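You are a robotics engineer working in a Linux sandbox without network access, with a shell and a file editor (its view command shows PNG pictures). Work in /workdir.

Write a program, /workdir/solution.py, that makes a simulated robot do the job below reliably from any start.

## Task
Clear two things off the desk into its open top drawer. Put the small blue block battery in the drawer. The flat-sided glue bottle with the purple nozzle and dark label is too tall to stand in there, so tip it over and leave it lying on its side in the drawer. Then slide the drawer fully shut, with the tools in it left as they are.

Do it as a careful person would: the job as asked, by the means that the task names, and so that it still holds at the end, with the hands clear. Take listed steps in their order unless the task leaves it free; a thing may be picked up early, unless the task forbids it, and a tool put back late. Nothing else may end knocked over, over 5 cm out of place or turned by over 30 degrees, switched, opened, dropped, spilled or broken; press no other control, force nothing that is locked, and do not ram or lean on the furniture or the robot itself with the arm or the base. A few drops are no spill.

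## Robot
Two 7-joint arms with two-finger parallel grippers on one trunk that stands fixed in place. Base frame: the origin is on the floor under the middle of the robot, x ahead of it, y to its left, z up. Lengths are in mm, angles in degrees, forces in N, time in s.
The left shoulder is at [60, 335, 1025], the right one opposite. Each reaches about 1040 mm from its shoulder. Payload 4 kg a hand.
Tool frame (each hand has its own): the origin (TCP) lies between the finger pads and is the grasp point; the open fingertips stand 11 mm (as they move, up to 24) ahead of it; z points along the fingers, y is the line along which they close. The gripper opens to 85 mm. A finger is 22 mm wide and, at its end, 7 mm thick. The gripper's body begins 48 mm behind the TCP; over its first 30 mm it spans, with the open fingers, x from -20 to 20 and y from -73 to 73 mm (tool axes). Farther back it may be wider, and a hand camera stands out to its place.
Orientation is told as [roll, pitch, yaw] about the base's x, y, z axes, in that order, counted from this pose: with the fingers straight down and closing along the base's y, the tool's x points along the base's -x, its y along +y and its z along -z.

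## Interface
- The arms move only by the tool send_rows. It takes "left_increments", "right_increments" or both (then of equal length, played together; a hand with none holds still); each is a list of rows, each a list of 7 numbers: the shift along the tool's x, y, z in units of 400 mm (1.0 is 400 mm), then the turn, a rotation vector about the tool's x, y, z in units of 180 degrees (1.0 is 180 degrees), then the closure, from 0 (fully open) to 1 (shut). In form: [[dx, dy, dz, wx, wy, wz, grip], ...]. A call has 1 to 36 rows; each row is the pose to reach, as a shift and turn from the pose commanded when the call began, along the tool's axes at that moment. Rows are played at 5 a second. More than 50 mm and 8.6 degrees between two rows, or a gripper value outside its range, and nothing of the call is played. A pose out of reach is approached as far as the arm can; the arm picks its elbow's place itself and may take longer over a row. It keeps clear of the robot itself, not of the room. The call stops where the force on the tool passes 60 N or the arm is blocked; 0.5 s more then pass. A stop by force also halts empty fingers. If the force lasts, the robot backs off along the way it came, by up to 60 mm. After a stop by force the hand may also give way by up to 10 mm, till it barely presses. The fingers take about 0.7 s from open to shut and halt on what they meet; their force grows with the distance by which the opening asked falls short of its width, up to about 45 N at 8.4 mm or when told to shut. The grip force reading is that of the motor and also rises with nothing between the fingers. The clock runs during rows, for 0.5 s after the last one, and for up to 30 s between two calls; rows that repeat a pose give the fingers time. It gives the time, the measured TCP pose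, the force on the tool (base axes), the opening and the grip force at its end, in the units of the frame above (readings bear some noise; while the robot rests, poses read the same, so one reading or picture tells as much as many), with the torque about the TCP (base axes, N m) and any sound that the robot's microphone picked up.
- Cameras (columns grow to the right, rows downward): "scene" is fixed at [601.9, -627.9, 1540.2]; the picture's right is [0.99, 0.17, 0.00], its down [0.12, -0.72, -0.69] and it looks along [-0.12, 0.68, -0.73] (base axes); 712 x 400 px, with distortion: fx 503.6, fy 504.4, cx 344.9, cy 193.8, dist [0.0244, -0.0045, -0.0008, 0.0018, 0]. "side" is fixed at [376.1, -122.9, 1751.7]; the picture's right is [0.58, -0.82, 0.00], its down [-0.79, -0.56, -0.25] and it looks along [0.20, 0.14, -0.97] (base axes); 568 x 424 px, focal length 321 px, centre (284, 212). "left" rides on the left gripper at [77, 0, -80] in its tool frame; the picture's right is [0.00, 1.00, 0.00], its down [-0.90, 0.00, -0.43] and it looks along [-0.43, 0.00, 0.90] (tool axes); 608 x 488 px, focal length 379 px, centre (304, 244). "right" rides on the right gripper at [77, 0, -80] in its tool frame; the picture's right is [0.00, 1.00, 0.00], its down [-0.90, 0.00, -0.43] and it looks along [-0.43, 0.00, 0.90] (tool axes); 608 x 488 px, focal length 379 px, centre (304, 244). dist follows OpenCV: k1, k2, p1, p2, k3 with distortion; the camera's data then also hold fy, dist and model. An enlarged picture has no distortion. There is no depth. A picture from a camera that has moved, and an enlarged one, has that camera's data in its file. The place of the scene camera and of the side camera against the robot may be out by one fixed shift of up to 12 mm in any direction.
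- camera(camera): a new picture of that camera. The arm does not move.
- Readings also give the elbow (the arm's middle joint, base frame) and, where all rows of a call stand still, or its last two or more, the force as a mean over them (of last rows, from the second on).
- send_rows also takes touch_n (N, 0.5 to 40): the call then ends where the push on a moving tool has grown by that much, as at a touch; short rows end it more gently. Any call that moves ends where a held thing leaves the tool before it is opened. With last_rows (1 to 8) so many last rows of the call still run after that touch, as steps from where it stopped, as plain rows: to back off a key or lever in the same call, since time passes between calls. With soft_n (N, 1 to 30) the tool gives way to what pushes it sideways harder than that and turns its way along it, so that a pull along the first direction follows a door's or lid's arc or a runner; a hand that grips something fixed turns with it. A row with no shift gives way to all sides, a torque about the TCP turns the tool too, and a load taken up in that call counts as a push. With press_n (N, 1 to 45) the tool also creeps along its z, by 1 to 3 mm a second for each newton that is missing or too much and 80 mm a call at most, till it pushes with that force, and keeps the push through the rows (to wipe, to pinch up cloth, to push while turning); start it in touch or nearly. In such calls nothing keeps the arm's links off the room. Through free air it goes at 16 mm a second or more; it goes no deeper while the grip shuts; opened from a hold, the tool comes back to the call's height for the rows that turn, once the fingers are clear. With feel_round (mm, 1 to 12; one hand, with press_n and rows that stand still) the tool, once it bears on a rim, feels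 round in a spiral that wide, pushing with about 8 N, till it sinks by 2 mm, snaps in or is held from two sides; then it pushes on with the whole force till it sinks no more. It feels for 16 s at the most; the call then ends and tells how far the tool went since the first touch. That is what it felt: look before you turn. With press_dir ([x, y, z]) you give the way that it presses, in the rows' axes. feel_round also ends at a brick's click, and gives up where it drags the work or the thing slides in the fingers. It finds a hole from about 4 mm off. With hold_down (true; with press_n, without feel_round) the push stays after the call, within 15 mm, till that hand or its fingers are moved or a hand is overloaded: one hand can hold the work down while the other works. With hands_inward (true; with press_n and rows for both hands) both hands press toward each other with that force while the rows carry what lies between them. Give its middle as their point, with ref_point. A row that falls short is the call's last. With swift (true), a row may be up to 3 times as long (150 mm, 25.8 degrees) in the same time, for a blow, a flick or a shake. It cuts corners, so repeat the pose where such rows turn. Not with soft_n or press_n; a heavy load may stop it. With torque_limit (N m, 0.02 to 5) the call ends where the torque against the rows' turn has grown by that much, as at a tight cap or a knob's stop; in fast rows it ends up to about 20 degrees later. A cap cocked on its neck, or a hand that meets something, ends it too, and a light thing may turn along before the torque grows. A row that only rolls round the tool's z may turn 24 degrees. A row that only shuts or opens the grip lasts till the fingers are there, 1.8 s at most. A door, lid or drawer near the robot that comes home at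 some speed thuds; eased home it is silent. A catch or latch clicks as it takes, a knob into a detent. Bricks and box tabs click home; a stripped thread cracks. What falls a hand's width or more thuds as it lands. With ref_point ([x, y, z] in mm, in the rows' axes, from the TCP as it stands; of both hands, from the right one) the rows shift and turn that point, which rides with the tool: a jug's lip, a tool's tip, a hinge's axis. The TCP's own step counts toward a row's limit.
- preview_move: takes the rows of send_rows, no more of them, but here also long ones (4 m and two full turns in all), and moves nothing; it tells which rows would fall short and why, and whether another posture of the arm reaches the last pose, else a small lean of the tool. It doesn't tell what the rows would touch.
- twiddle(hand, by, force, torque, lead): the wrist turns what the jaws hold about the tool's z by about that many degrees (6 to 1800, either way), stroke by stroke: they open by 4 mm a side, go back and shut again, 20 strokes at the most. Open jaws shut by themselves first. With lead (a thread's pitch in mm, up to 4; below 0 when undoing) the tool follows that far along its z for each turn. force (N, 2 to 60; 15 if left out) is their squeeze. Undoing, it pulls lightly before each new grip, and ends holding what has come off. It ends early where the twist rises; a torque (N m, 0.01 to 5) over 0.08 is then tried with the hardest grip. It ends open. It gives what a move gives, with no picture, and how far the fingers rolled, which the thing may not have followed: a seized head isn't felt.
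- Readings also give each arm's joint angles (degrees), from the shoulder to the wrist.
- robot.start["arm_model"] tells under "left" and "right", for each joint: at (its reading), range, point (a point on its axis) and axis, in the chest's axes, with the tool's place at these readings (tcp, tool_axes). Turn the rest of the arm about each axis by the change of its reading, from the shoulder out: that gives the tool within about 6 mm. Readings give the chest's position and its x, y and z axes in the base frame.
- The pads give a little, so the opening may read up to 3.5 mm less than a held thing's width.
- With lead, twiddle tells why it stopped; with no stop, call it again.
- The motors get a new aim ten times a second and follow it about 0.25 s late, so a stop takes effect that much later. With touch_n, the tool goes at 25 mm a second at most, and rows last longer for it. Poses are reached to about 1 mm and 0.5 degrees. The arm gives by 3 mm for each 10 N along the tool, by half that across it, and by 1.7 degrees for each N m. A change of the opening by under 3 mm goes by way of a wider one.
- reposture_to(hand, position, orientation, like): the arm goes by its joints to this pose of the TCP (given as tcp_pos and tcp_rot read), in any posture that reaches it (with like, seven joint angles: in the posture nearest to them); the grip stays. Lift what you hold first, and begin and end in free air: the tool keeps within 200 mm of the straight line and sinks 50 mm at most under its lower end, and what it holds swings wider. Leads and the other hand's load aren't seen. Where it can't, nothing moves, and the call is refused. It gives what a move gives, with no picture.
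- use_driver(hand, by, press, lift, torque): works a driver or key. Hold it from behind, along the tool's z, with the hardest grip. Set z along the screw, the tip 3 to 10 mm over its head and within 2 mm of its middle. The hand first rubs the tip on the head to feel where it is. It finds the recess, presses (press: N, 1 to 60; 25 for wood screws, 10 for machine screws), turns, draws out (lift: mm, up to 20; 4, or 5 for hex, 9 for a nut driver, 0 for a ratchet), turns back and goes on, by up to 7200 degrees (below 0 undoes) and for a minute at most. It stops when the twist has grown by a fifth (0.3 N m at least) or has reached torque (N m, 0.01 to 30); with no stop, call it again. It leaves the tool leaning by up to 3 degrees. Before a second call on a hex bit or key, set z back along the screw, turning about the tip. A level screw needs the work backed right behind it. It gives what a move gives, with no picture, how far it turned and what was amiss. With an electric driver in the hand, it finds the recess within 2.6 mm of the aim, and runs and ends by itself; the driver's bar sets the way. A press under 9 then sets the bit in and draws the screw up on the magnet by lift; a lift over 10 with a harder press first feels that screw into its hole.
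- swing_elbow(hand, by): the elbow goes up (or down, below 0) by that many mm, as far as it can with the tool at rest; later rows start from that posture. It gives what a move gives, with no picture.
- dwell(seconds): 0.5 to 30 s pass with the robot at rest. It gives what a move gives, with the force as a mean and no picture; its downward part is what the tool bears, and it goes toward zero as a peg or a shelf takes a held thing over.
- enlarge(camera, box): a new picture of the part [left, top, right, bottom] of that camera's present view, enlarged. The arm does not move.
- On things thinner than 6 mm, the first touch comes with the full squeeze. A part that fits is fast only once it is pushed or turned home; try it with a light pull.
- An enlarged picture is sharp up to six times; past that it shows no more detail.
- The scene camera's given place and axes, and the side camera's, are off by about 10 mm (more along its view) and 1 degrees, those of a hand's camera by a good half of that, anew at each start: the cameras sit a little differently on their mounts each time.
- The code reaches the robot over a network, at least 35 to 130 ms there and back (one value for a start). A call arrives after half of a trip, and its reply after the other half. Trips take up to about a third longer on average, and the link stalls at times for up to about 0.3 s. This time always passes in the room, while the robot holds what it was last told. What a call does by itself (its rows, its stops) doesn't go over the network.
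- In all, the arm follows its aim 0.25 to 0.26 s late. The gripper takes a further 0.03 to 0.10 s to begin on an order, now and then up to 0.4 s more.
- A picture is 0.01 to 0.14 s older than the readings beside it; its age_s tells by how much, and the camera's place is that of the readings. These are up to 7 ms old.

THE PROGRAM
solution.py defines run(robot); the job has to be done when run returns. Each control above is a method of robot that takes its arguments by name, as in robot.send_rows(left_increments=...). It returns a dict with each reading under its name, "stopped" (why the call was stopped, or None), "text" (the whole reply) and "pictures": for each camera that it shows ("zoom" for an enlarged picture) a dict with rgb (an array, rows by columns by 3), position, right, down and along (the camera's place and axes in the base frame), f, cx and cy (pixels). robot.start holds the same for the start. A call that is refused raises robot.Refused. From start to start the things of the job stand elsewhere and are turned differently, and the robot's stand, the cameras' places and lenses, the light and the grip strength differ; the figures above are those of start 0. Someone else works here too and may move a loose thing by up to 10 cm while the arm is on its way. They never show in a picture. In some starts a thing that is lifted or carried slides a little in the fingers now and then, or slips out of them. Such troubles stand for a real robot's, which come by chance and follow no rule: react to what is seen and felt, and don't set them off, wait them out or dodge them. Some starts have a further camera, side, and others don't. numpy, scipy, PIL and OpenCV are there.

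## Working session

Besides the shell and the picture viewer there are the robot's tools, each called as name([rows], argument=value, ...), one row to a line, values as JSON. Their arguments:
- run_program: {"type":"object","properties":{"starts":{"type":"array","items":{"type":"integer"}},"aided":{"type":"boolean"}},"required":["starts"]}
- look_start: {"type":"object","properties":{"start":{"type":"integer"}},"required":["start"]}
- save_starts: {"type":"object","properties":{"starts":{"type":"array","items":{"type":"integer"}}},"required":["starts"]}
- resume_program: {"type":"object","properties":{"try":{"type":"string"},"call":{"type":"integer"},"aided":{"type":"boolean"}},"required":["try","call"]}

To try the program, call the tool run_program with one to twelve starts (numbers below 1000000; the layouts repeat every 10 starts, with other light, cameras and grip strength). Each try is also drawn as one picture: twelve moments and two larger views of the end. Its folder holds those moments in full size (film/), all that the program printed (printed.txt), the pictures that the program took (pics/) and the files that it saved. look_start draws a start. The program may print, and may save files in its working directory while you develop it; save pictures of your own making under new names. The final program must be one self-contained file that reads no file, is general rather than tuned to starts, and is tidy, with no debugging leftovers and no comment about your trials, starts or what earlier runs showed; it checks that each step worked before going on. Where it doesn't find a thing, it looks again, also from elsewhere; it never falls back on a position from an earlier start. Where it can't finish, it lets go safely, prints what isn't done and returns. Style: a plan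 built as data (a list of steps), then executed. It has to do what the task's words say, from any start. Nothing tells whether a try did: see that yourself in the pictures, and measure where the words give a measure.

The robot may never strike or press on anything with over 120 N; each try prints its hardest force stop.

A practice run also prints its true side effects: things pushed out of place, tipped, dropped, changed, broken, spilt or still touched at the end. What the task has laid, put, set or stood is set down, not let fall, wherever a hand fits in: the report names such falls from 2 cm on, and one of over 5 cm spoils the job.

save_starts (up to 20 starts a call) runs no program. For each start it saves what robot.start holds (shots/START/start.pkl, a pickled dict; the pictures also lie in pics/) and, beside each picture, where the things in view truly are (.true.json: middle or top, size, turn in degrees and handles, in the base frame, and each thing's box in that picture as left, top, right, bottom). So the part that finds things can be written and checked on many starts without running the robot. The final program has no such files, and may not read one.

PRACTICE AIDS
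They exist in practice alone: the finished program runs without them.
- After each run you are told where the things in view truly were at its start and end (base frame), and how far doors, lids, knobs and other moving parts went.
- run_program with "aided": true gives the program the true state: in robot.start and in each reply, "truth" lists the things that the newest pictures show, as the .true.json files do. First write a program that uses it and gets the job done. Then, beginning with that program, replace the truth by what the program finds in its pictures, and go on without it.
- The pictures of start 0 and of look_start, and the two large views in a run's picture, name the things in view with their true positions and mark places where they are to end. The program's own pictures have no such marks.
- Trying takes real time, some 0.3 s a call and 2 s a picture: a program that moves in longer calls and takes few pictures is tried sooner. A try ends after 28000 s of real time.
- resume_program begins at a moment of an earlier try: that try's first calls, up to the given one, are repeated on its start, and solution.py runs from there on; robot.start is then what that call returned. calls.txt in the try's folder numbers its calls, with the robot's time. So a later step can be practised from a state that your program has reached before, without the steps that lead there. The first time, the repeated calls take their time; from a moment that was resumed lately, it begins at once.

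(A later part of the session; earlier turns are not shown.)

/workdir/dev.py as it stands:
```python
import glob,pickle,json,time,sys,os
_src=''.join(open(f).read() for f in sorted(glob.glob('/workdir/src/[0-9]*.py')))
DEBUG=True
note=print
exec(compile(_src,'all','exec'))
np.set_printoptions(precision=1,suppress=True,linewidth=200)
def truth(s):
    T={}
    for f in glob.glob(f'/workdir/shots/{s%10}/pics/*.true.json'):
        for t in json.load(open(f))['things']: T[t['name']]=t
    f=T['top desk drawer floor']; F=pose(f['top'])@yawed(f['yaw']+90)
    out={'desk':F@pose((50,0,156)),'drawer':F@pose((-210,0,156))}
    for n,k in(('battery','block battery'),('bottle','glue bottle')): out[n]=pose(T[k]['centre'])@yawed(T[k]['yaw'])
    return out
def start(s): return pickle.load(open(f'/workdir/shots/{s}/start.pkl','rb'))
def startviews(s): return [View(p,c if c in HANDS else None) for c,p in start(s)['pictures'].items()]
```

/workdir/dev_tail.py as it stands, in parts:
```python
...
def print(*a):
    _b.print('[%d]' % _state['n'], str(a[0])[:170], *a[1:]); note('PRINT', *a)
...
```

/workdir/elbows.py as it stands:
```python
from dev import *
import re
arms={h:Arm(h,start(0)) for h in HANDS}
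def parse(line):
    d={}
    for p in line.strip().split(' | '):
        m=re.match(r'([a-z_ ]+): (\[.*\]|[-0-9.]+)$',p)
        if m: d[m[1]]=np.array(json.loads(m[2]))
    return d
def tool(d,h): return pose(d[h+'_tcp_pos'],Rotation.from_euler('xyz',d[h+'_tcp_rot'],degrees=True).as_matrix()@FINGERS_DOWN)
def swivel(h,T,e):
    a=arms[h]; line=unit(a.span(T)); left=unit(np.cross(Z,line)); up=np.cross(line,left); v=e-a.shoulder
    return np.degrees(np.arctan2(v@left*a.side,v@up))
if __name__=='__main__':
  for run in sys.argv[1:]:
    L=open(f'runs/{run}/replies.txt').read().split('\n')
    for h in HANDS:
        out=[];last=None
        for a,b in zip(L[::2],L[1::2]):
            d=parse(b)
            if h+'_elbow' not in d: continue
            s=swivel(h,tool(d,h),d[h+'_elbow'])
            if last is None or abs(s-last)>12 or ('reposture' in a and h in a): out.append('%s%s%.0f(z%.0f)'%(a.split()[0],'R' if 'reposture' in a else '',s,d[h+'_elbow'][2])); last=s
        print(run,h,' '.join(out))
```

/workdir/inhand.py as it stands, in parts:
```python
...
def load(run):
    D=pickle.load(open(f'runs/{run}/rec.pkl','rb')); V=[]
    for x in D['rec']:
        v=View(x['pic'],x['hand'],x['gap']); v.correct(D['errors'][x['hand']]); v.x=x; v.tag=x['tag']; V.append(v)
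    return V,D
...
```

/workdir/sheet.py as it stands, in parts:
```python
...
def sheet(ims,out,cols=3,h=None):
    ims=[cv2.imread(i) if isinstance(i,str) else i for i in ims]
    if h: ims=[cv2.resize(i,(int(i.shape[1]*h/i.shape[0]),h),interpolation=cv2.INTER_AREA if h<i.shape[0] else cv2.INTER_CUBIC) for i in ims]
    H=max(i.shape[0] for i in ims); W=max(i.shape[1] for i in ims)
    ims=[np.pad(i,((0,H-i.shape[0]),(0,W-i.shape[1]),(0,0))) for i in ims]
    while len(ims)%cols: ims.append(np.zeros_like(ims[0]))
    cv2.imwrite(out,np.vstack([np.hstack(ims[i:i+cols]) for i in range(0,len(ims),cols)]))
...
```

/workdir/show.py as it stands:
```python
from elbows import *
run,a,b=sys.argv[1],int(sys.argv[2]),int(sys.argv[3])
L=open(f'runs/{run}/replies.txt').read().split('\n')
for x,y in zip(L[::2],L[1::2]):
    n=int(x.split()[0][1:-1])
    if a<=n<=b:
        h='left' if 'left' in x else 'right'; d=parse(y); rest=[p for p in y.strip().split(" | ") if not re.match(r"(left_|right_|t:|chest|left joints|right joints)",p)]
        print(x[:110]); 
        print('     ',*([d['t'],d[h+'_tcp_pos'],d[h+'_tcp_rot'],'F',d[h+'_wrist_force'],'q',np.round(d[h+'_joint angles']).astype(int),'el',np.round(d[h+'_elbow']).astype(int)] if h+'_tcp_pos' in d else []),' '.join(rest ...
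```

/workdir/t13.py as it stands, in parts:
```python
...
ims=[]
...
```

```bash
cd /workdir && cat runs/013_start26/log.txt | cut -c1-220; python show.py 013_start26 88 104; python show.py 013_start26 155 166; ls runs/013_start26
```

```text
[0] desk True [777.9 -28.6 750. ] [ 602.  -205.2  750. ] q 0.37
[12]   reposture right True
[18]   reposture right True
[33] doubts [2.7 3. ]
[33] desk False [784.  -21.  750.5] [ 601.2 -203.8  750.5] q 0.63
[33] locate battery 8 0.60 [634.4 245.9 773. ] [ 0.  0. 10.] False
[33] locate glue bottle 8 0.66 [729.3 146.  810.5] [ 0.  0. 10.] False
[37]   reposture right True
[46] slid drawer False 370.1
[60] widened 369.6 best bottle room 19.6
[60] FAULT shift glue bottle 72
[63]   reposture right True
[67]   reposture left True
[71]   confirm battery seen 1.00 sight True fit 0.75 colour 1 [0.3 1.7]
[78] locate glue bottle 2 0.52 [728.5 145.8 810.5] [ 0.  0. 10.] [72.1 16.5]
[78] PRINT put the battery in the drawer: the glue bottle seemed to have been moved
[80]   reposture left True
[84]   confirm battery seen 1.00 sight True fit 0.69 colour 1 [0.8 1.6]
[84]   confirm glue bottle seen 0.97 sight True fit 0.77 colour 1 [1.3 0.8]
[86]   confirm battery seen 1.00 sight True fit 0.77 colour 1 [0.8 1.4]
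[86]   confirm glue bottle seen 0.47 sight True fit 0.78 colour None [0.9 0. ]
[88]   confirm battery seen 1.00 sight True fit 0.78 colour 1 [0.4 1.1]
[88]   confirm glue bottle seen 0.21 sight True fit 0.64 colour None [1.9 0.1]
[90] took battery ('left w18 grasp [ 0. -0. 11.] [-0.  0. -1.] cam -0.0 goal [-164.  128. -134.] [0. 0. 1.] lift 234', 17.4, 27.7)
[91]   slid False [0. 0. 0. 0. 0. 0.] gap 17.4
[94] PRINT FAULT drop battery 0.63 [ -6.8 152.1 221.4]
[94] PRINT carrying the battery: dropped on purpose
[98] PRINT put the battery in the drawer: the left hand was stopped on its way: it fell short
[98] locate battery 0 0.00 False
[105] locate battery 2 0.52 [ 568.2 -133.   603.2] [ 3.4 -9.4  0. ] [439.1 137.2]
[113] locate battery 4 0.45 [ 570.8 -115.2  607.5] [-4.7  8.8  0. ] [426.3  91.8]
[113] took battery None
[117]   reposture left True
[121]   confirm glue bottle seen 0.35 sight True fit 0.71 colour 1 [2.3 1. ]
[123]   confirm glue bottle seen 1.00 sight True fit 0.81 colour 1 [1.7 3.2]
[125]   confirm glue bottle seen 0.82 sight True fit 0.85 colour None [0.3 1. ]
[127] took glue bottle ('left w66 grasp [  0.  -3. -10.] [ 0.   0.9 -0.5] cam -0.9 goal [ -78.   66. -135.] [-0.7  0.7  0. ] lift 70', 65.3, 27.8)
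[129]   slid False [-0.1  1.2  0.9 -0.1 -0.3  0. ] gap 65.3
[132] PRINT FAULT drop glue bottle 0.66 [ 9.6 90.4 61.4]
[132] PRINT carrying the glue bottle: dropped on purpose
[136] delivered glue bottle fell True [726.9  49.7 791.5] [-8.9 -3.5  3. ]
[143] locate glue bottle 2 0.40 [634.2 -19.  615.5] [7.9 6.2 0. ] [210.5 159.7]
[149] locate glue bottle 4 0.38 [634.2 -18.9 615.5] [7.9 6.2 0. ] [210.5 159.7]
[149] took glue bottle None
[153]   reposture right True
[164] slid drawer True -1.0
[167] PRINT Done.
[167] cpu 109 t 432.0
[88] camera picture<_snap2<take<stow<succeeds {'camera': 'left'} 
      taken
[89] send_rows move<follow<_follow1<take<stow {'left_increments': 7, 'touch_n': 5} 
      246.8 [634.2 244.8 785.5] [  0.2   0.2 -36.8] F [-1.  -0.5 -0.1] q [ -17   66  -58   74 -124  -70   -7] el [ 424  453 1200] 
[90] send_rows set_gap<take<stow<succeeds<run {'left_increments': 3} 
      248.4 [634.3 244.9 785.8] [  0.2   0.2 -36.8] F [ 0.5 -0.3  0. ] q [ -17   66  -58   74 -124  -70   -7] el [ 423  452 1198] 
[91] send_rows move<follow<_follow1<carry<deliver {'left_increments': 16} 
      252.2 [635.2 246.5 983.8] [ -0.3  -0.2 -38.2] F [0.  0.4 0. ] q [ -16   53  -65   58 -134  -91    4] el [ 380  429 1280] 
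[92] send_rows move<follow<_follow1<carry<deliver {'left_increments': 14} 
      255.6 [671.7  81.7 983.2] [  0.3   0.1 -42.3] F [ 0.2 -0.5  0. ] q [  12   62  -59   28 -129 -102    6] el [ 425  263 1225] 
[93] send_rows set_gap<_follow1<carry<deliver<stow {'left_increments': 3} 
      257.0 [671.6  81.7 982.9] [  0.3   0.1 -42.3] F [ 0.7 -0.3  0.3] q [  12   62  -59   28 -129 -102    6] el [ 425  263 1225] heard: thud, thud, thud
[94] send_rows set_gap<_follow1<carry<deliver<stow {'left_increments': 3} 
      258.4 [671.6  81.7 982.9] [  0.3   0.1 -42.3] F [-0.1  0.3 -0.6] q [  12   62  -59   28 -129 -102    6] el [ 425  263 1225] 
[95] send_rows set_gap<is_holding<deliver<stow<succeeds {'left_increments': 3} 
      259.6 [671.6  81.7 982.9] [  0.3   0.1 -42.3] F [ 0.   0.7 -0.5] q [  12   62  -59   28 -129 -102    6] el [ 425  263 1225] 
[96] send_rows set_gap<is_holding<deliver<stow<succeeds {'left_increments': 3} 
      260.8 [671.6  81.7 982.9] [  0.3   0.1 -42.3] F [0.2 0.7 0.3] q [  12   62  -59   28 -129 -102    6] el [ 425  263 1225] 
[97] send_rows set_gap<deliver<stow<succeeds<run {'left_increments': 3} 
      262.2 [671.6  81.7 982.9] [  0.3   0.1 -42.3] F [ 0.   0.8 -0.3] q [  12   62  -59   28 -129 -102    6] el [ 425  263 1225] 
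[98] send_rows move<follow<_follow1<deliver<stow {'left_increments': 15} 
      268.1 [ 670.3   82.9 1061.1] [  0.6  -1.6 -42.4] F [0.6 0.1 1.2] q [  23   63 -125    1  -56 -116   18] el [ 411  197 1222] left hand out of reach, approached as far as the arm can: row 7 (row 7: joint 3, 4, 6 at its end (1 is at the shoulder); short by 19.0 mm and 2.0 degrees)
[99] preview_move can_follow<travel<look<find<find_all {'left_increments': 1} 
      every row is in reach
[100] send_rows move<follow<_follow1<travel<look {'left_increments': 8} 
      271.3 [ 597.   191.  1041.1] [ 21.3  19.2 -52.7] F [-0.5  0.3  0.3] q [   5   54  -70   56 -108 -115    6] el [ 394  308 1276] 
[101] send_rows set_gap<look<find<find_all<stow {'left_increments': 3} 
      273.1 [ 597.   190.8 1040.9] [ 21.3  19.2 -52.7] F [-0.8 -0.4 -0.1] q [   5   54  -70   56 -108 -115    6] el [ 394  308 1276] 
[102] camera picture<_snap2<look<find<find_all {'camera': 'left'} 
      taken
[103] preview_move can_follow<travel<look<find<find_all {'left_increments': 2} 
      every row is in reach
[104] send_rows move<follow<_follow1<travel<look {'left_increments': 12} 
      276.4 [ 634.5  333.6 1055.5] [   9.8    2.9 -117.7] F [-1.  -0.1 -0.9] q [ -33   54  -90   64 -119  -95   83] el [ 339  523 1279] 
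[155] send_rows move<follow<_follow1<travel<slide {'right_increments': 5} 
      386.6 [ 474.4 -331.7 1039.5] [  0.1 -60.   45. ] F [-2.1  0.1  0.6] q [-42  13  -2 127 -72  64 -45] el [ 125 -398 1437] 
[156] send_rows set_gap<slide<<genexpr><shut<succeeds {'right_increments': 3} 
      388.6 [ 474.5 -331.7 1039.6] [  0.1 -60.   45.1] F [ 0.  -0.8  0.2] q [-42  13  -2 127 -72  64 -45] el [ 127 -397 1434] 
[157] send_rows move<follow<_follow1<slide<<genexpr> {'right_increments': 16} 
      392.4 [ 473.1 -331.2  652.3] [  0.2 -60.2  44.7] F [ 0.1 -0.3  0.6] q [ -40   80    1  122 -106   66   25] el [ 378 -599 1096] 
[158] send_rows move<follow<_follow1<slide<<genexpr> {'right_increments': 7, 'touch_n': 8} 
      396.4 [ 523.3 -280.9  613. ] [  0.1 -60.2  44.8] F [-0.2  0.8 -0.6] q [ -32   86   -5  116 -116   63   24] el [ 412 -556 1058] 
[159] send_rows move<<genexpr><slide<<genexpr><shut {'right_increments': 7, 'touch_n': 20} 
      398.3 [ 532.6 -274.1  612.1] [ -0.8 -59.7  45.6] F [0.2 0.7 0.4] q [ -30   85   -6  115 -118   62   24] el [ 419 -548 1060] 
[160] send_rows move<<genexpr><slide<<genexpr><shut {'right_increments': 25, 'touch_n': 20} 
      413.2 [777.8 -28.4 613.2] [  0.7 -59.7  44.4] F [-2.1 -3.5  0.4] q [   0   88  -23   71 -132   30    1] el [ 480 -336 1039] 
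[161] send_rows move<<genexpr><slide<<genexpr><shut {'right_increments': 13, 'touch_n': 10} 
      416.4 [791.7 -14.  613. ] [ -0.6 -60.3  45.6] F [-2.  -3.5  0.2] q [   1   90  -23   67 -131   28    0] el [ 482 -330 1030] 
[162] send_rows move<<genexpr><slide<<genexpr><shut {'right_increments': 26, 'touch_n': 10} 
      420.3 [793.   -9.2 613.3] [  0.  -60.2  45.2] F [-1.6 -0.3  0. ] q [   1   90  -25   66 -131   27    0] el [ 480 -328 1026] heard: thud stopped in row 16 (right hand): the force on the tool changed by as much as was asked; the commanded pose now lies on the row's line, as far along as the tool got
[163] send_rows move<follow<_follow1<slide<<genexpr> {'right_increments': 5} 
      421.9 [782.7 -18.  612.6] [ -0.1 -60.2  45.2] F [-1.5  0.  -0.7] q [   0   89  -24   70 -132   29    2] el [ 480 -334 1034] 
[164] send_rows move<follow<_follow1<slide<<genexpr> {'right_increments': 6} 
      423.7 [733.2 -69.2 653.8] [ -0.1 -60.2  45.2] F [0.1 0.3 0. ] q [  -5   81  -21   87 -136   37    8] el [ 472 -370 1095] 
[165] send_rows move<follow<_follow1<travel<park {'right_increments': 16} 
      427.7 [ 733.8  -69.1 1039.7] [ -0.1 -60.2  45.2] F [-0.4 -0.3 -0.3] q [ -26   51  -64   90 -122  -10  -11] el [ 343 -482 1299] 
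[166] preview_move can_follow<travel<park<withdraw<succeeds {'right_increments': 2} 
      every row is in reach
calls.txt
film
film.png
log.txt
pics
printed.txt
rec.pkl
replies.txt
solution.py
```

View /workdir/runs/013_start25/film.png

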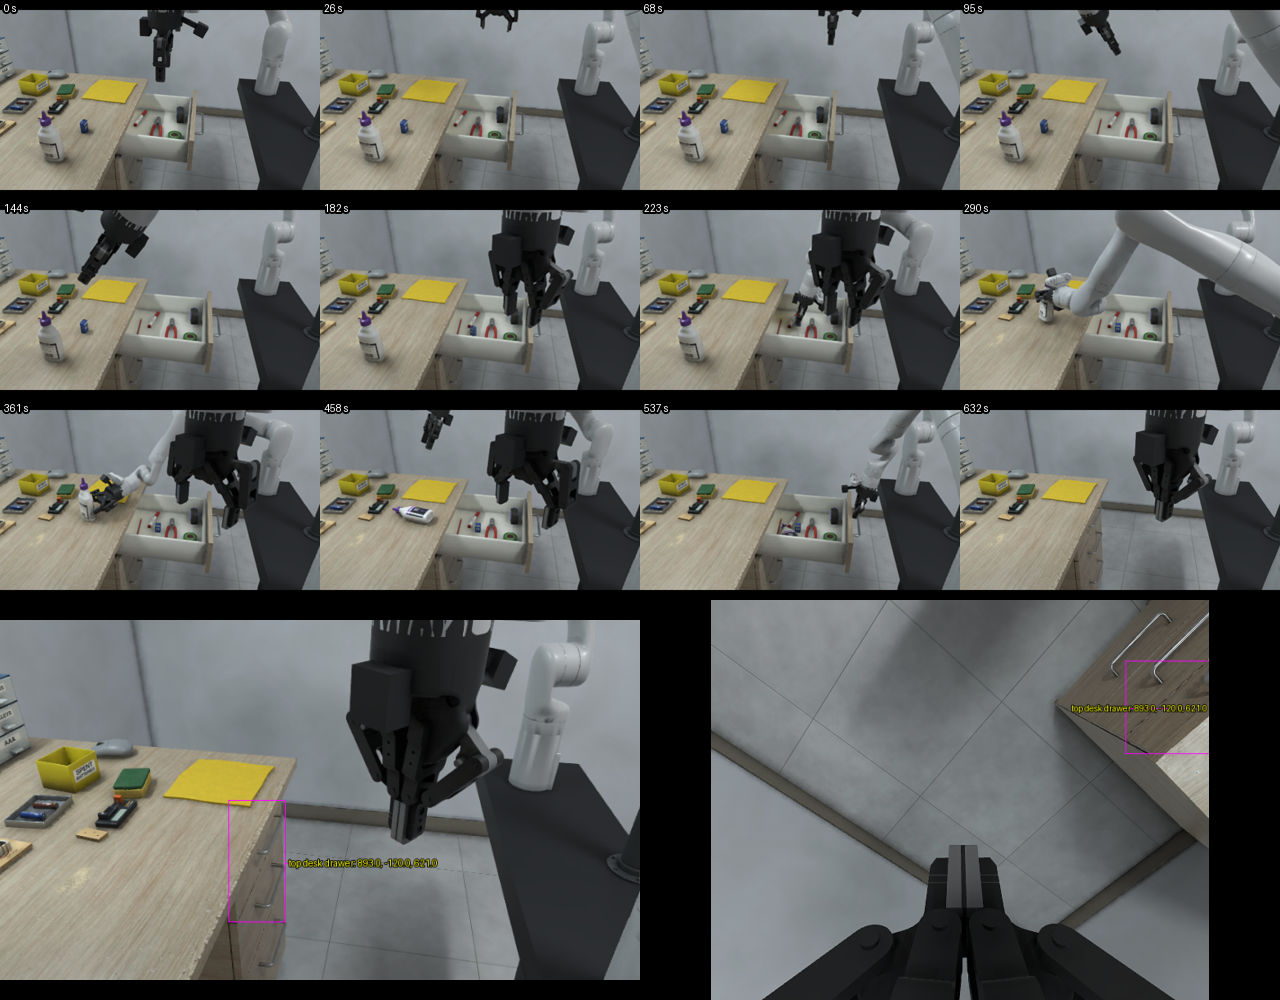

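```bash
cd /workdir && grep -A1 -E '^\[(138|139|142|145|147|151|154)\]' runs/013_start25/replies.txt | cut -c1-1500; ls runs/013_start25/film runs/013_start25/pics | head -80; sed -n 130,160p runs/013_start25/calls.txt | cut -c1-200
```

```text
[138] send_rows move<follow<_follow1<carry<deliver {'left_increments': 13} 
    t: 290.3 | left_tcp_pos: [809.5, 36.8, 857.5] | left_tcp_rot: [-3.7, 75.1, 136.4] | left_wrist_force: [-0.2, 2.6, 8.0] | left_torque: [0.33, -0.03, 0.03] | left_finger_gap: 39.9 | left_finger_force: 27.0 | left_joint angles: [6.1, 64.2, -8.3, 87.1, 37.7, -46.9, -10.4] | left_elbow: [433.7, 293.4, 1208.5] | right_tcp_pos: [377.2, -478.4, 1099.3] | right_tcp_rot: [0.1, -0.1, -49.7] | right_wrist_force: [0.4, 0.3, 0.3] | right_torque: [-0.02, -0.01, -0.03] | right_finger_gap: 85.1 | right_finger_force: 0.1 | right_joint angles: [-84.0, 31.5, -96.2, 89.8, 31.4, 93.2, 119.1] | right_elbow: [70.0, -545.2, 1385.9] | left joints allow a turn about the tool's z of: [300.0, -340.0] | chest position: [-0.1, -0.0, 1024.7] | chest axes: [[1.0, 0.0, 0.0002], [0.0, 1.0, 0.0], [-0.0002, 0.0, 1.0]]
[139] send_rows set_gap<is_holding<deliver<stow<succeeds {'left_increments': 3} 
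    t: 291.5 | left_tcp_pos: [809.5, 36.7, 857.5] | left_tcp_rot: [-3.7, 75.1, 136.4] | left_wrist_force: [0.0, 1.4, 8.2] | left_mean force: [0.26, 2.23, 7.79] | left_torque: [0.32, -0.06, -0.02] | left_finger_gap: 39.9 | left_finger_force: 27.2 | left_joint angles: [6.1, 64.2, -8.3, 87.1, 37.7, -46.9, -10.4] | left_elbow: [433.7, 293.4, 1208.5] | right_tcp_pos: [377.2, -478.3, 1099.3] | right_tcp_rot: [0.1, -0.1, -49.7] | right_wrist_force: [-0.2, 1.1, 0.5] | right_mean force: [0.08, 0.22, 0.03] | right_torque: [0.02, -0.01, -0.01] | right_finger_gap: 85.1 | right_finger_force: 0.1 | right_joint angles: [-84.0, 31.5, -96.2, 89.8, 31.4, 93.2, 119.1] | right_elbow: [70.0, -545.2, 1385.9] | left joints allow a turn about the tool's z of: [300.0, -340.0] | chest position: [-0.1, -0.0, 1024.7] | chest axes: [[1.0, 0.0, 0.0002], [0.0, 1.0, 0.0], [-0.0002, 0.0, 1.0]]
--
[142] send_rows move<follow<_follow1<carry<deliver {'left_increments': 4} 
    t: 295.4 | left_tcp_pos: [808.6, 35.4, 857.3] | left_tcp_rot: [-3.5, 75.5, 136.5] | left_wrist_force: [-0.2, 1.4, 5.4] | left_torque: [0.29, -0.03, 0.01] | left_finger_gap: 39.9 | left_finger_force: 27.2 | left_joint angles: [6.0, 64.4, -8.4, 87.1, 37.6, -47.5, -10.2] | left_elbow: [437.7, 295.4, 1206.6] | right_tcp_pos: [377.3, -478.3, 1099.3] | right_tcp_rot: [0.1, -0.1, -49.7] | right_wrist_force: [0.1, 0.2, 0.1] | right_torque: [0.0, 0.0, -0.01] | right_finger_gap: 85.1 | right_finger_force: 0.1 | right_joint angles: [-84.0, 31.5, -96.2, 89.8, 31.4, 93.2, 119.1] | right_elbow: [70.0, -545.2, 1385.9] | left joints allow a turn about the tool's z of: [300.0, -340.0] | chest position: [-0.0, -0.0, 1024.7] | chest axes: [[1.0, 0.0, 0.0001], [0.0, 1.0, 0.0], [-0.0001, 0.0, 1.0]]
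--
[145] send_rows move<follow<_follow1<carry<carry {'left_increments': 4} 
    t: 299.3 | left_tcp_pos: [815.8, 27.0, 857.6] | left_tcp_rot: [-2.3, 75.4, 137.7] | left_wrist_force: [-0.9, 1.0, 5.3] | left_torque: [0.21, 0.1, 0.04] | left_finger_gap: 39.9 | left_finger_force: 27.0 | left_joint angles: [6.7, 65.0, -8.7, 85.0, 37.7, -45.9, -11.1] | left_elbow: [436.9, 290.2, 1206.8] | right_tcp_pos: [377.3, -478.4, 1099.3] | right_tcp_rot: [0.1, -0.1, -49.7] | right_wrist_force: [-0.1, -0.3, 0.1] | right_torque: [-0.03, 0.0, 0.0] | right_finger_gap: 85.1 | right_finger_force: 0.0 | right_joint angles: [-84.0, 31.5, -96.2, 89.8, 31.4, 93.2, 119.1] | right_elbow: [70.0, -545.2, 1385.9] | left joints allow a turn about the tool's z of: [300.0, -340.0] | chest position: [-0.0, -0.0, 1024.7] | chest axes: [[1.0, 0.0, 0.0002], [0.0, 1.0, 0.0], [-0.0002, 0.0, 1.0]]
--
[147] send_rows move<follow<_follow1<carry<carry {'left_increments': 6, 'touch_n': 5} 
    t: 302.6 | left_tcp_pos: [816.1, 26.3, 857.8] | left_tcp_rot: [-2.1, 75.5, 137.7] | left_wrist_force: [0.8, -0.2, 0.2] | left_torque: [-0.03, -0.12, -0.02] | left_finger_gap: 39.9 | left_finger_force: 27.8 | left_joint angles: [6.6, 65.0, -8.9, 84.9, 37.7, -45.8, -11.0] | left_elbow: [441.7, 292.6, 1205.7] | right_tcp_pos: [377.5, -478.4, 1099.2] | right_tcp_rot: [0.1, -0.1, -49.7] | right_wrist_force: [-0.1, -0.4, 0.0] | right_torque: [0.03, -0.02, -0.01] | right_finger_gap: 85.1 | right_finger_force: 0.0 | right_joint angles: [-84.0, 31.5, -96.2, 89.8, 31.4, 93.2, 119.1] | right_elbow: [70.0, -545.2, 1385.9] | left joints allow a turn about the tool's z of: [300.0, -340.0] | chest position: [0.1, -0.0, 1024.7] | chest axes: [[1.0, 0.0, 0.0], [0.0, 1.0, 0.0], [0.0, 0.0, 1.0]] | stopped in row 3 (left hand): the force on the tool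 changed by as much as was asked; the commanded pose now lies on the row's line, as far along as the tool got
--
[151] send_rows move<follow<_follow1<carry<deliver {'left_increments': 7} 
    t: 308.6 | left_tcp_pos: [824.5, 21.3, 857.1] | left_tcp_rot: [-9.4, 77.5, 130.7] | left_wrist_force: [-1.2, -0.1, 2.6] | left_torque: [0.03, 0.14, 0.01] | left_finger_gap: 41.6 | left_finger_force: 27.8 | left_joint angles: [6.9, 66.9, -9.1, 83.1, 36.5, -47.8, -8.5] | left_elbow: [441.9, 288.5, 1187.8] | right_tcp_pos: [377.6, -478.3, 1099.2] | right_tcp_rot: [0.1, -0.1, -49.7] | right_wrist_force: [0.1, -0.5, -0.3] | right_torque: [0.01, 0.01, 0.02] | right_finger_gap: 85.1 | right_finger_force: 0.0 | right_joint angles: [-84.0, 31.5, -96.2, 89.8, 31.4, 93.2, 119.1] | right_elbow: [70.0, -545.2, 1385.9] | left joints allow a turn about the tool's z of: [300.0, -350.0] | chest position: [0.1, -0.0, 1024.7] | chest axes: [[1.0, 0.0, 0.0], [0.0, 1.0, 0.0], [0.0, 0.0, 1.0]] | stops so far: 1 | stopped in row 7 (left hand): the arm was blocked; the commanded pose is now the measured one
--
[154] send_rows move<deliver<stow<succeeds<run {'left_increments': 30, 'touch_n': 4} 
    t: 313.0 | left_tcp_pos: [825.0, 21.6, 857.1] | left_tcp_rot: [-10.3, 77.7, 129.8] | left_wrist_force: [-0.4, 0.0, 2.4] | left_torque: [0.08, 0.06, 0.0] | left_finger_gap: 41.6 | left_finger_force: 29.0 | left_joint angles: [6.9, 67.1, -9.1, 82.9, 36.5, -47.9, -8.3] | left_elbow: [443.5, 287.9, 1190.1] | right_tcp_pos: [377.4, -478.3, 1099.3] | right_tcp_rot: [0.1, -0.1, -49.7] | right_wrist_force: [0.2, -0.6, -0.8] | right_torque: [-0.04, 0.02, -0.04] | right_finger_gap: 85.1 | right_finger_force: 0.0 | right_joint angles: [-84.0, 31.5, -96.2, 89.8, 31.4, 93.2, 119.1] | right_elbow: [70.0, -545.2, 1385.9] | left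 joints allow a turn about the tool's z of: [300.0, -350.0] | chest position: [-0.0, -0.0, 1024.7] | chest axes: [[1.0, 0.0, 0.0001], [0.0, 1.0, 0.0], [-0.0001, 0.0, 1.0]] | stops so far: 1 | stopped in row 4 (left hand): the force on the tool changed by as much as was asked; the commanded pose now lies on the row's line, as far along as the tool got
runs/013_start25/film:
00_0s.png
01_26s.png
02_68s.png
03_95s.png
04_144s.png
05_182s.png
06_223s.png
07_290s.png
08_361s.png
09_458s.png
10_537s.png
11_632s.png

runs/013_start25/pics:
000_left.json
000_left.png
000_right.json
000_right.png
000_scene.json
000_scene.png
000_side.json
000_side.png
006_right.json
006_right.png
010_right.json
010_right.png
013_right.json
013_right.png
019_left.json
019_left.png
023_left.json
023_left.png
026_left.json
026_left.png
030_left.json
030_left.png
033_left.json
033_left.png
054_left.json
054_left.png
058_left.json
058_left.png
061_left.json
061_left.png
065_left.json
065_left.png
073_left.json
073_left.png
077_left.json
077_left.png
080_left.json
080_left.png
087_left.json
087_left.png
090_left.json
090_left.png
092_left.json
092_left.png
110_right.json
110_right.png
113_right.json
113_right.png
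120_right.json
120_right.png
122_right.json
122_right.png
125_right.json
125_right.png
141_right.json
141_right.png
144_right.json
144_right.png
154_left.json
154_left.png
156_left.json
156_left.png
158_left.json
158_left.png
162_left.json
130 276.3 s send_rows
131 276.4 s camera
132 278.5 s send_rows
133 278.5 s camera
134 282.1 s send_rows
135 283.6 s send_rows
136 285.1 s send_rows
137 285.2 s camera
138 290.3 s send_rows
139 291.5 s send_rows
140 291.5 s camera
141 294.1 s preview_move
142 295.4 s send_rows
143 295.4 s camera
144 297.9 s preview_move
145 299.3 s send_rows
146 299.3 s camera
147 302.6 s send_rows
148 303.7 s send_rows
149 303.8 s camera
150 306.2 s preview_move
151 308.6 s send_rows
152 309.8 s send_rows
153 309.8 s camera
154 313.0 s send_rows
155 314.2 s send_rows
156 315.5 s send_rows
157 320.2 s send_rows
158 320.5 s preview_move
159 323.6 s send_rows
160 325.2 s send_rows
```

```bash
cd /workdir && cat inhand.py && python inhand.py 013_start25
```

```text
from t2 import *
def load(run):
    D=pickle.load(open(f'runs/{run}/rec.pkl','rb')); V=[]
    for x in D['rec']:
        v=View(x['pic'],x['hand'],x['gap']); v.correct(D['errors'][x['hand']]); v.x=x; v.tag=x['tag']; V.append(v)
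    return V,D
TH={'battery':block_battery(),'glue bottle':glue_bottle()}
def draw(v,outline,P,im,col=(0,255,0)):
    eye=(inverse(P)@np.r_[v.eye,1])[:3]
    f,s=(np.sum(n*(eye-outline.middle),1)>0 for n in(outline.first,outline.second))
    for m in v.project(carried(P,outline.middle[f!=s])):
        if np.abs(m).max()<3000: cv2.circle(im,(int(round(m[0])),int(round(m[1]))),2,col,-1)
if __name__=='__main__':
    V,D=load(sys.argv[1]); ims=[]
    for v in V:
        if v.x['hold']:
            im=v.rgb[...,::-1].copy(); n,g=v.x['hold']; draw(v,TH[n].outline,v.x['tool']@inverse(g),im); im[~v.open]=im[~v.open]//2+60; ims.append(im)
    sheet(ims,'viz/s.png',3,400)
```

View /workdir/viz/s.png

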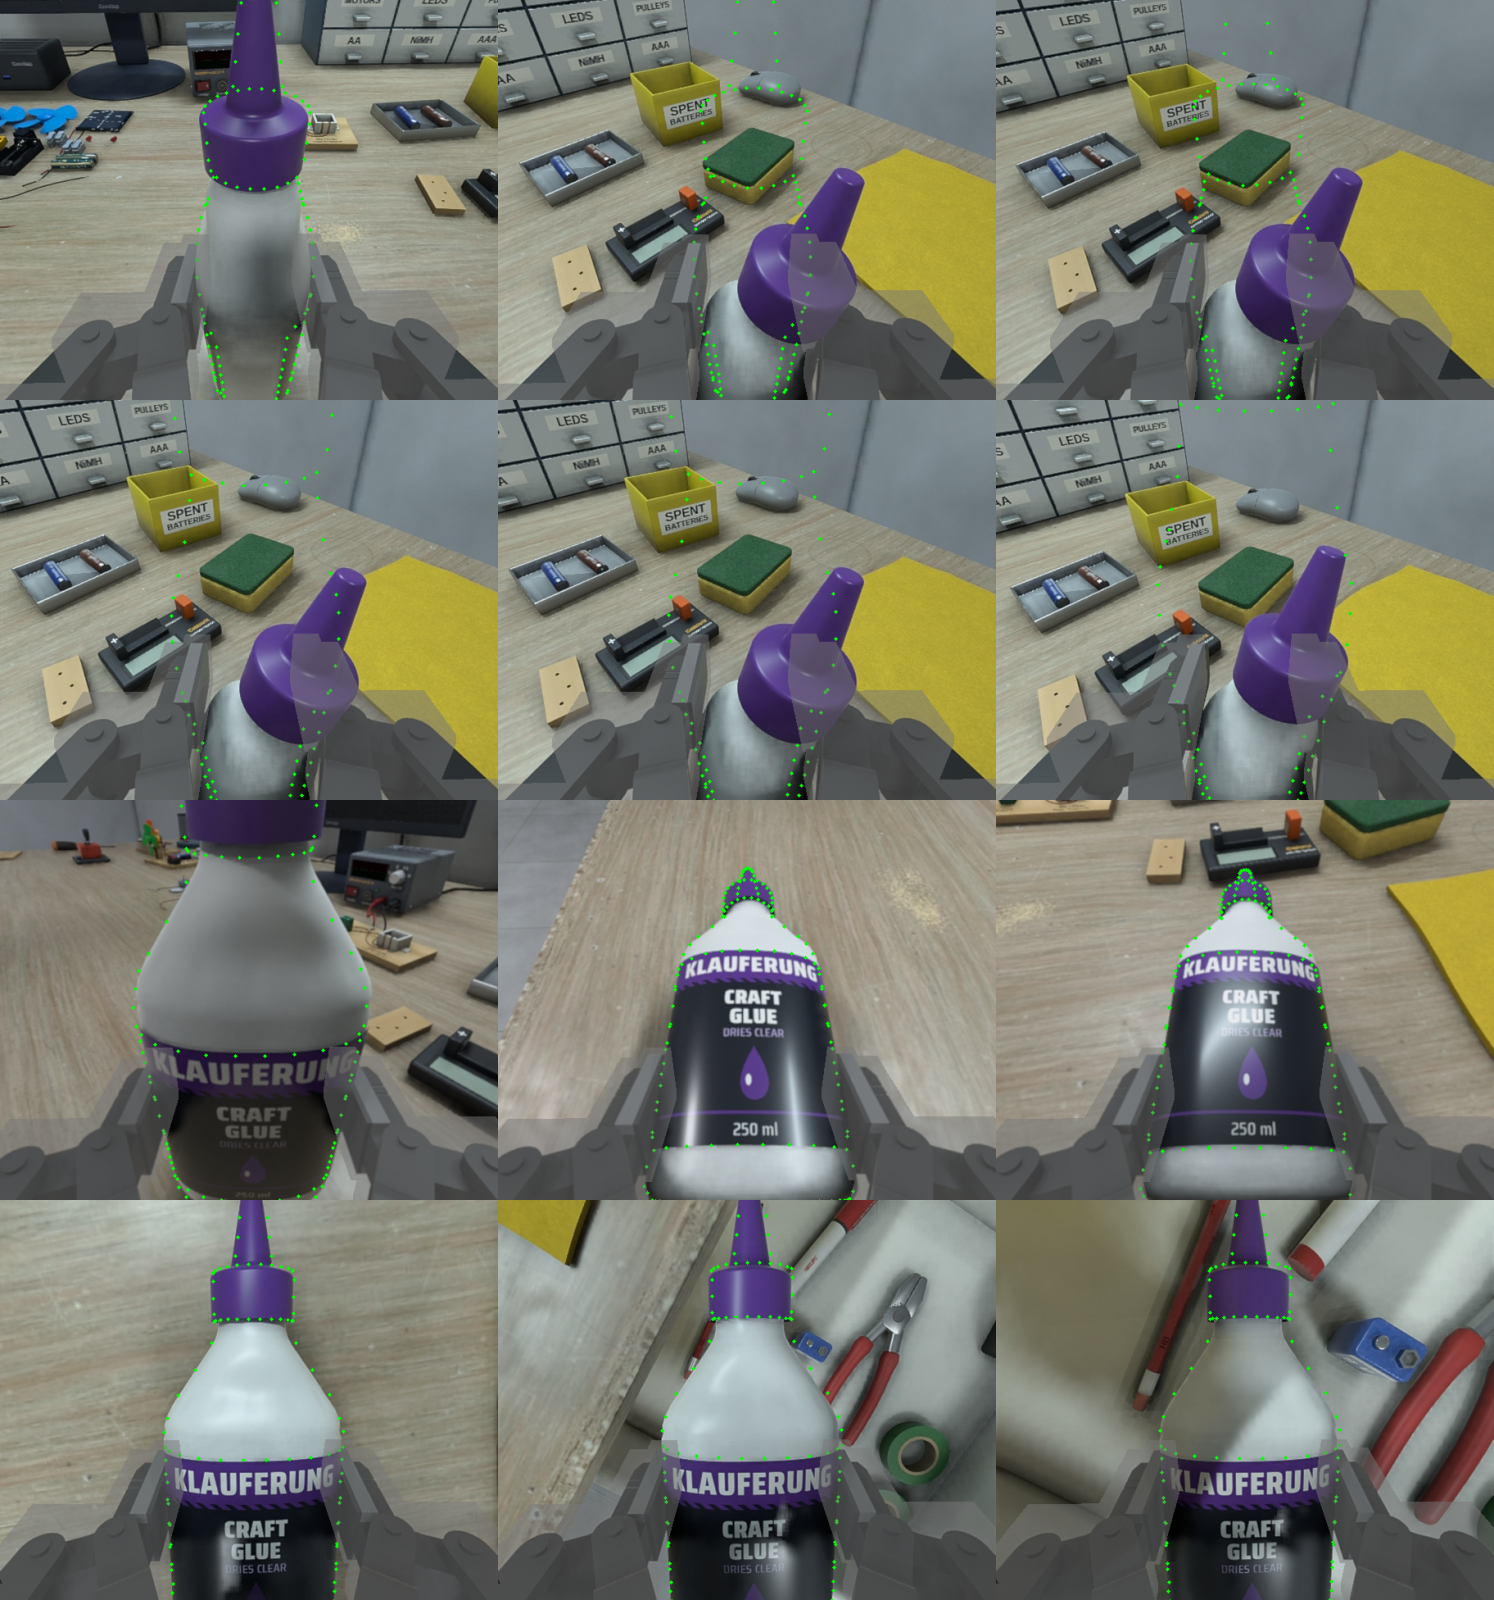

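```bash
cd /workdir && cat t15.py t2.py sheet.py | head -80; cat > t18.py <<'EOF'
from inhand import *
run=sys.argv[1]; ns=list(map(int,sys.argv[2:]))
V,D=load(run); ims=[]
for v in V:
    if v.x['n'] in ns:
        ims.append(v.rgb[...,::-1].copy())
sheet(ims,'viz/s.png',2,488)
print([ (v.x['n'],v.tag) for v in V])
EOF
python t18.py 013_start26 102 105 110 113 140 143 146 149
```

```text
from inhand import *
def rebuild(run,upto=10**6):
    V,D=load(run); V=[v for v in V if v.x['n']<=upto]
    B,G=block_battery(),glue_bottle(); R=Room([B,G])
    surv=[v for v in V if v.x['desk'] is None]; later=[v for v in V if v.x['desk'] is not None]
    R.desk=later[0].x['desk']; B.pose,G.pose=later[0].x['poses']; R.drawer=later[0].x['drawer']
    R.desk_clutter=clutter(surv,R.desk_top,R.thing_solids())
    R.drawer=V[-1].x['drawer']
    dv=later[:4]
    R.drawer_clutter=clutter(dv,R.drawer_floor,desk_solids(R.desk)[:1]+drawer_solids(R.drawer))
    B.pose,G.pose=V[-1].x['poses']
    return R,{h:Arm(h,start(int(run.split('start')[1])%10)) for h in HANDS},B,G,V
def showmap(R,out='viz/m.png',extra=()):
    im=np.full(MAP_SIZE+(3,),255,np.uint8)
    for d,b,t in sorted(R.obstacles(),key=lambda o:o[2]):
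        if t>1000: continue
        im[d==0]=cv2.applyColorMap(np.uint8([[np.clip((t-580)/300*255,0,255)]]),cv2.COLORMAP_JET)[0,0]
    for pts in (R.desk_clutter.taken,R.drawer_clutter.taken):
        c=map_cells(pts); f=im.reshape(-1,3); f[c]=f[c]*0.6
    for pts in extra: im.reshape(-1,3)[map_cells(pts)]=0
    cv2.imwrite(out,cv2.resize(im[150:650,250:850][::-1,::-1],None,fx=1.6,fy=1.6,interpolation=cv2.INTER_NEAREST))
if __name__=='__main__':
    R,arms,B,G,V=rebuild('009_start13'); showmap(R)
    P=Planner(R,arms,G); c,g,w=P._takings(); print(len(g),np.sort(c.ravel())[:10])
    goals,gc=drawer_spots(R,G); print(len(goals),gc.min())
    for name,gen in(('in',P.into_drawer()),('aside',P.aside())):
        t0=time.time(); print(name,next(gen,None) is not None,time.time()-t0)
from dev import *
from sheet import sheet
def rec(s): return pickle.load(open(f'runs/005_start{s}/rec.pkl','rb'))
if __name__=='__main__':
    r=rec(int(sys.argv[1]))
    sheet([x['pic']['rgb'][...,::-1] for x in r if x['tag']!='start'],'viz/s.png',3,400)
def views(s):
    r=rec(s); E=pickle.load(open('errs.pkl','rb'))[s]
    V=[View(x['pic'],x['hand'],x['gap']) for x in r]
    for v,x in zip(V,r):
        v.tag=x['tag']
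        if v.hand: v.correct(E[v.hand])
    return V
def overlay(v,outline,P,size=200,k=None,draw=True,R=None):
    c=v.project(P[:3,3]); 
    if R is None: R=np.linalg.norm(outline.middle,axis=1).max()*1.15
    r=R*v.focal[0]/np.linalg.norm(P[:3,3]-v.eye); k=size/2/r
    M=np.array([[k,0,size/2-k*c[0]],[0,k,size/2-k*c[1]]])
    im=cv2.warpAffine(v.rgb[...,::-1].copy(),M,(size,size),flags=cv2.INTER_CUBIC)
    if draw:
        eye=(inverse(P)@np.r_[v.eye,1])[:3]
        f,s=(np.sum(n*(eye-outline.middle),1)>0 for n in(outline.first,outline.second))
        on=f!=s
        for m in v.project(carried(P,outline.middle[on])):
            p=M@np.r_[m,1]; cv2.circle(im,(int(round(p[0])),int(round(p[1]))),1,(0,255,0),-1)
    return im
def surfaces(T):
    return [Surface(T['desk'],(0,DESK_END),(DESK_WORK_DEPTH,1000)),Surface(raised(T['drawer'],DRAWER_FLOOR),(DRAWER_FRONT,-168),(DRAWER_BACK,168))]
def err(P,W):
    if P is None: return 'none'
    best=min((difference(W@h,P) for h in yawed([0,180])),key=lambda d:np.linalg.norm(d[1]))
    return '%5.1f %5.1f'%(np.linalg.norm(best[0]),np.linalg.norm(best[1]))
import sys,cv2,numpy as np
def sheet(ims,out,cols=3,h=None):
    ims=[cv2.imread(i) if isinstance(i,str) else i for i in ims]
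    if h: ims=[cv2.resize(i,(int(i.shape[1]*h/i.shape[0]),h),interpolation=cv2.INTER_AREA if h<i.shape[0] else cv2.INTER_CUBIC) for i in ims]
    H=max(i.shape[0] for i in ims); W=max(i.shape[1] for i in ims)
    ims=[np.pad(i,((0,H-i.shape[0]),(0,W-i.shape[1]),(0,0))) for i in ims]
    while len(ims)%cols: ims.append(np.zeros_like(ims[0]))
    cv2.imwrite(out,np.vstack([np.hstack(ims[i:i+cols]) for i in range(0,len(ims),cols)]))
if __name__=='__main__': sheet(sys.argv[4:],sys.argv[1],int(sys.argv[2]),int(sys.argv[3]))
[(6, 'look'), (9, 'look'), (15, 'look'), (21, 'look'), (24, 'look'), (27, 'look'), (30, 'look'), (33, 'look'), (51, 'look'), (54, 'look'), (57, 'look'), (60, 'look'), (71, 'take'), (75, 'look'), (78, 'look'), (84, 'take'), (86, 'take'), (88, 'take'), (102, 'look'), (105, 'look'), (110, 'look'), (113, 'look'), (121, 'take'), (123, 'take'), (125, 'take'), (129, 'has_slid'), (140, 'look'), (143, 'look'), (146, 'look'), (149, 'look')]
```

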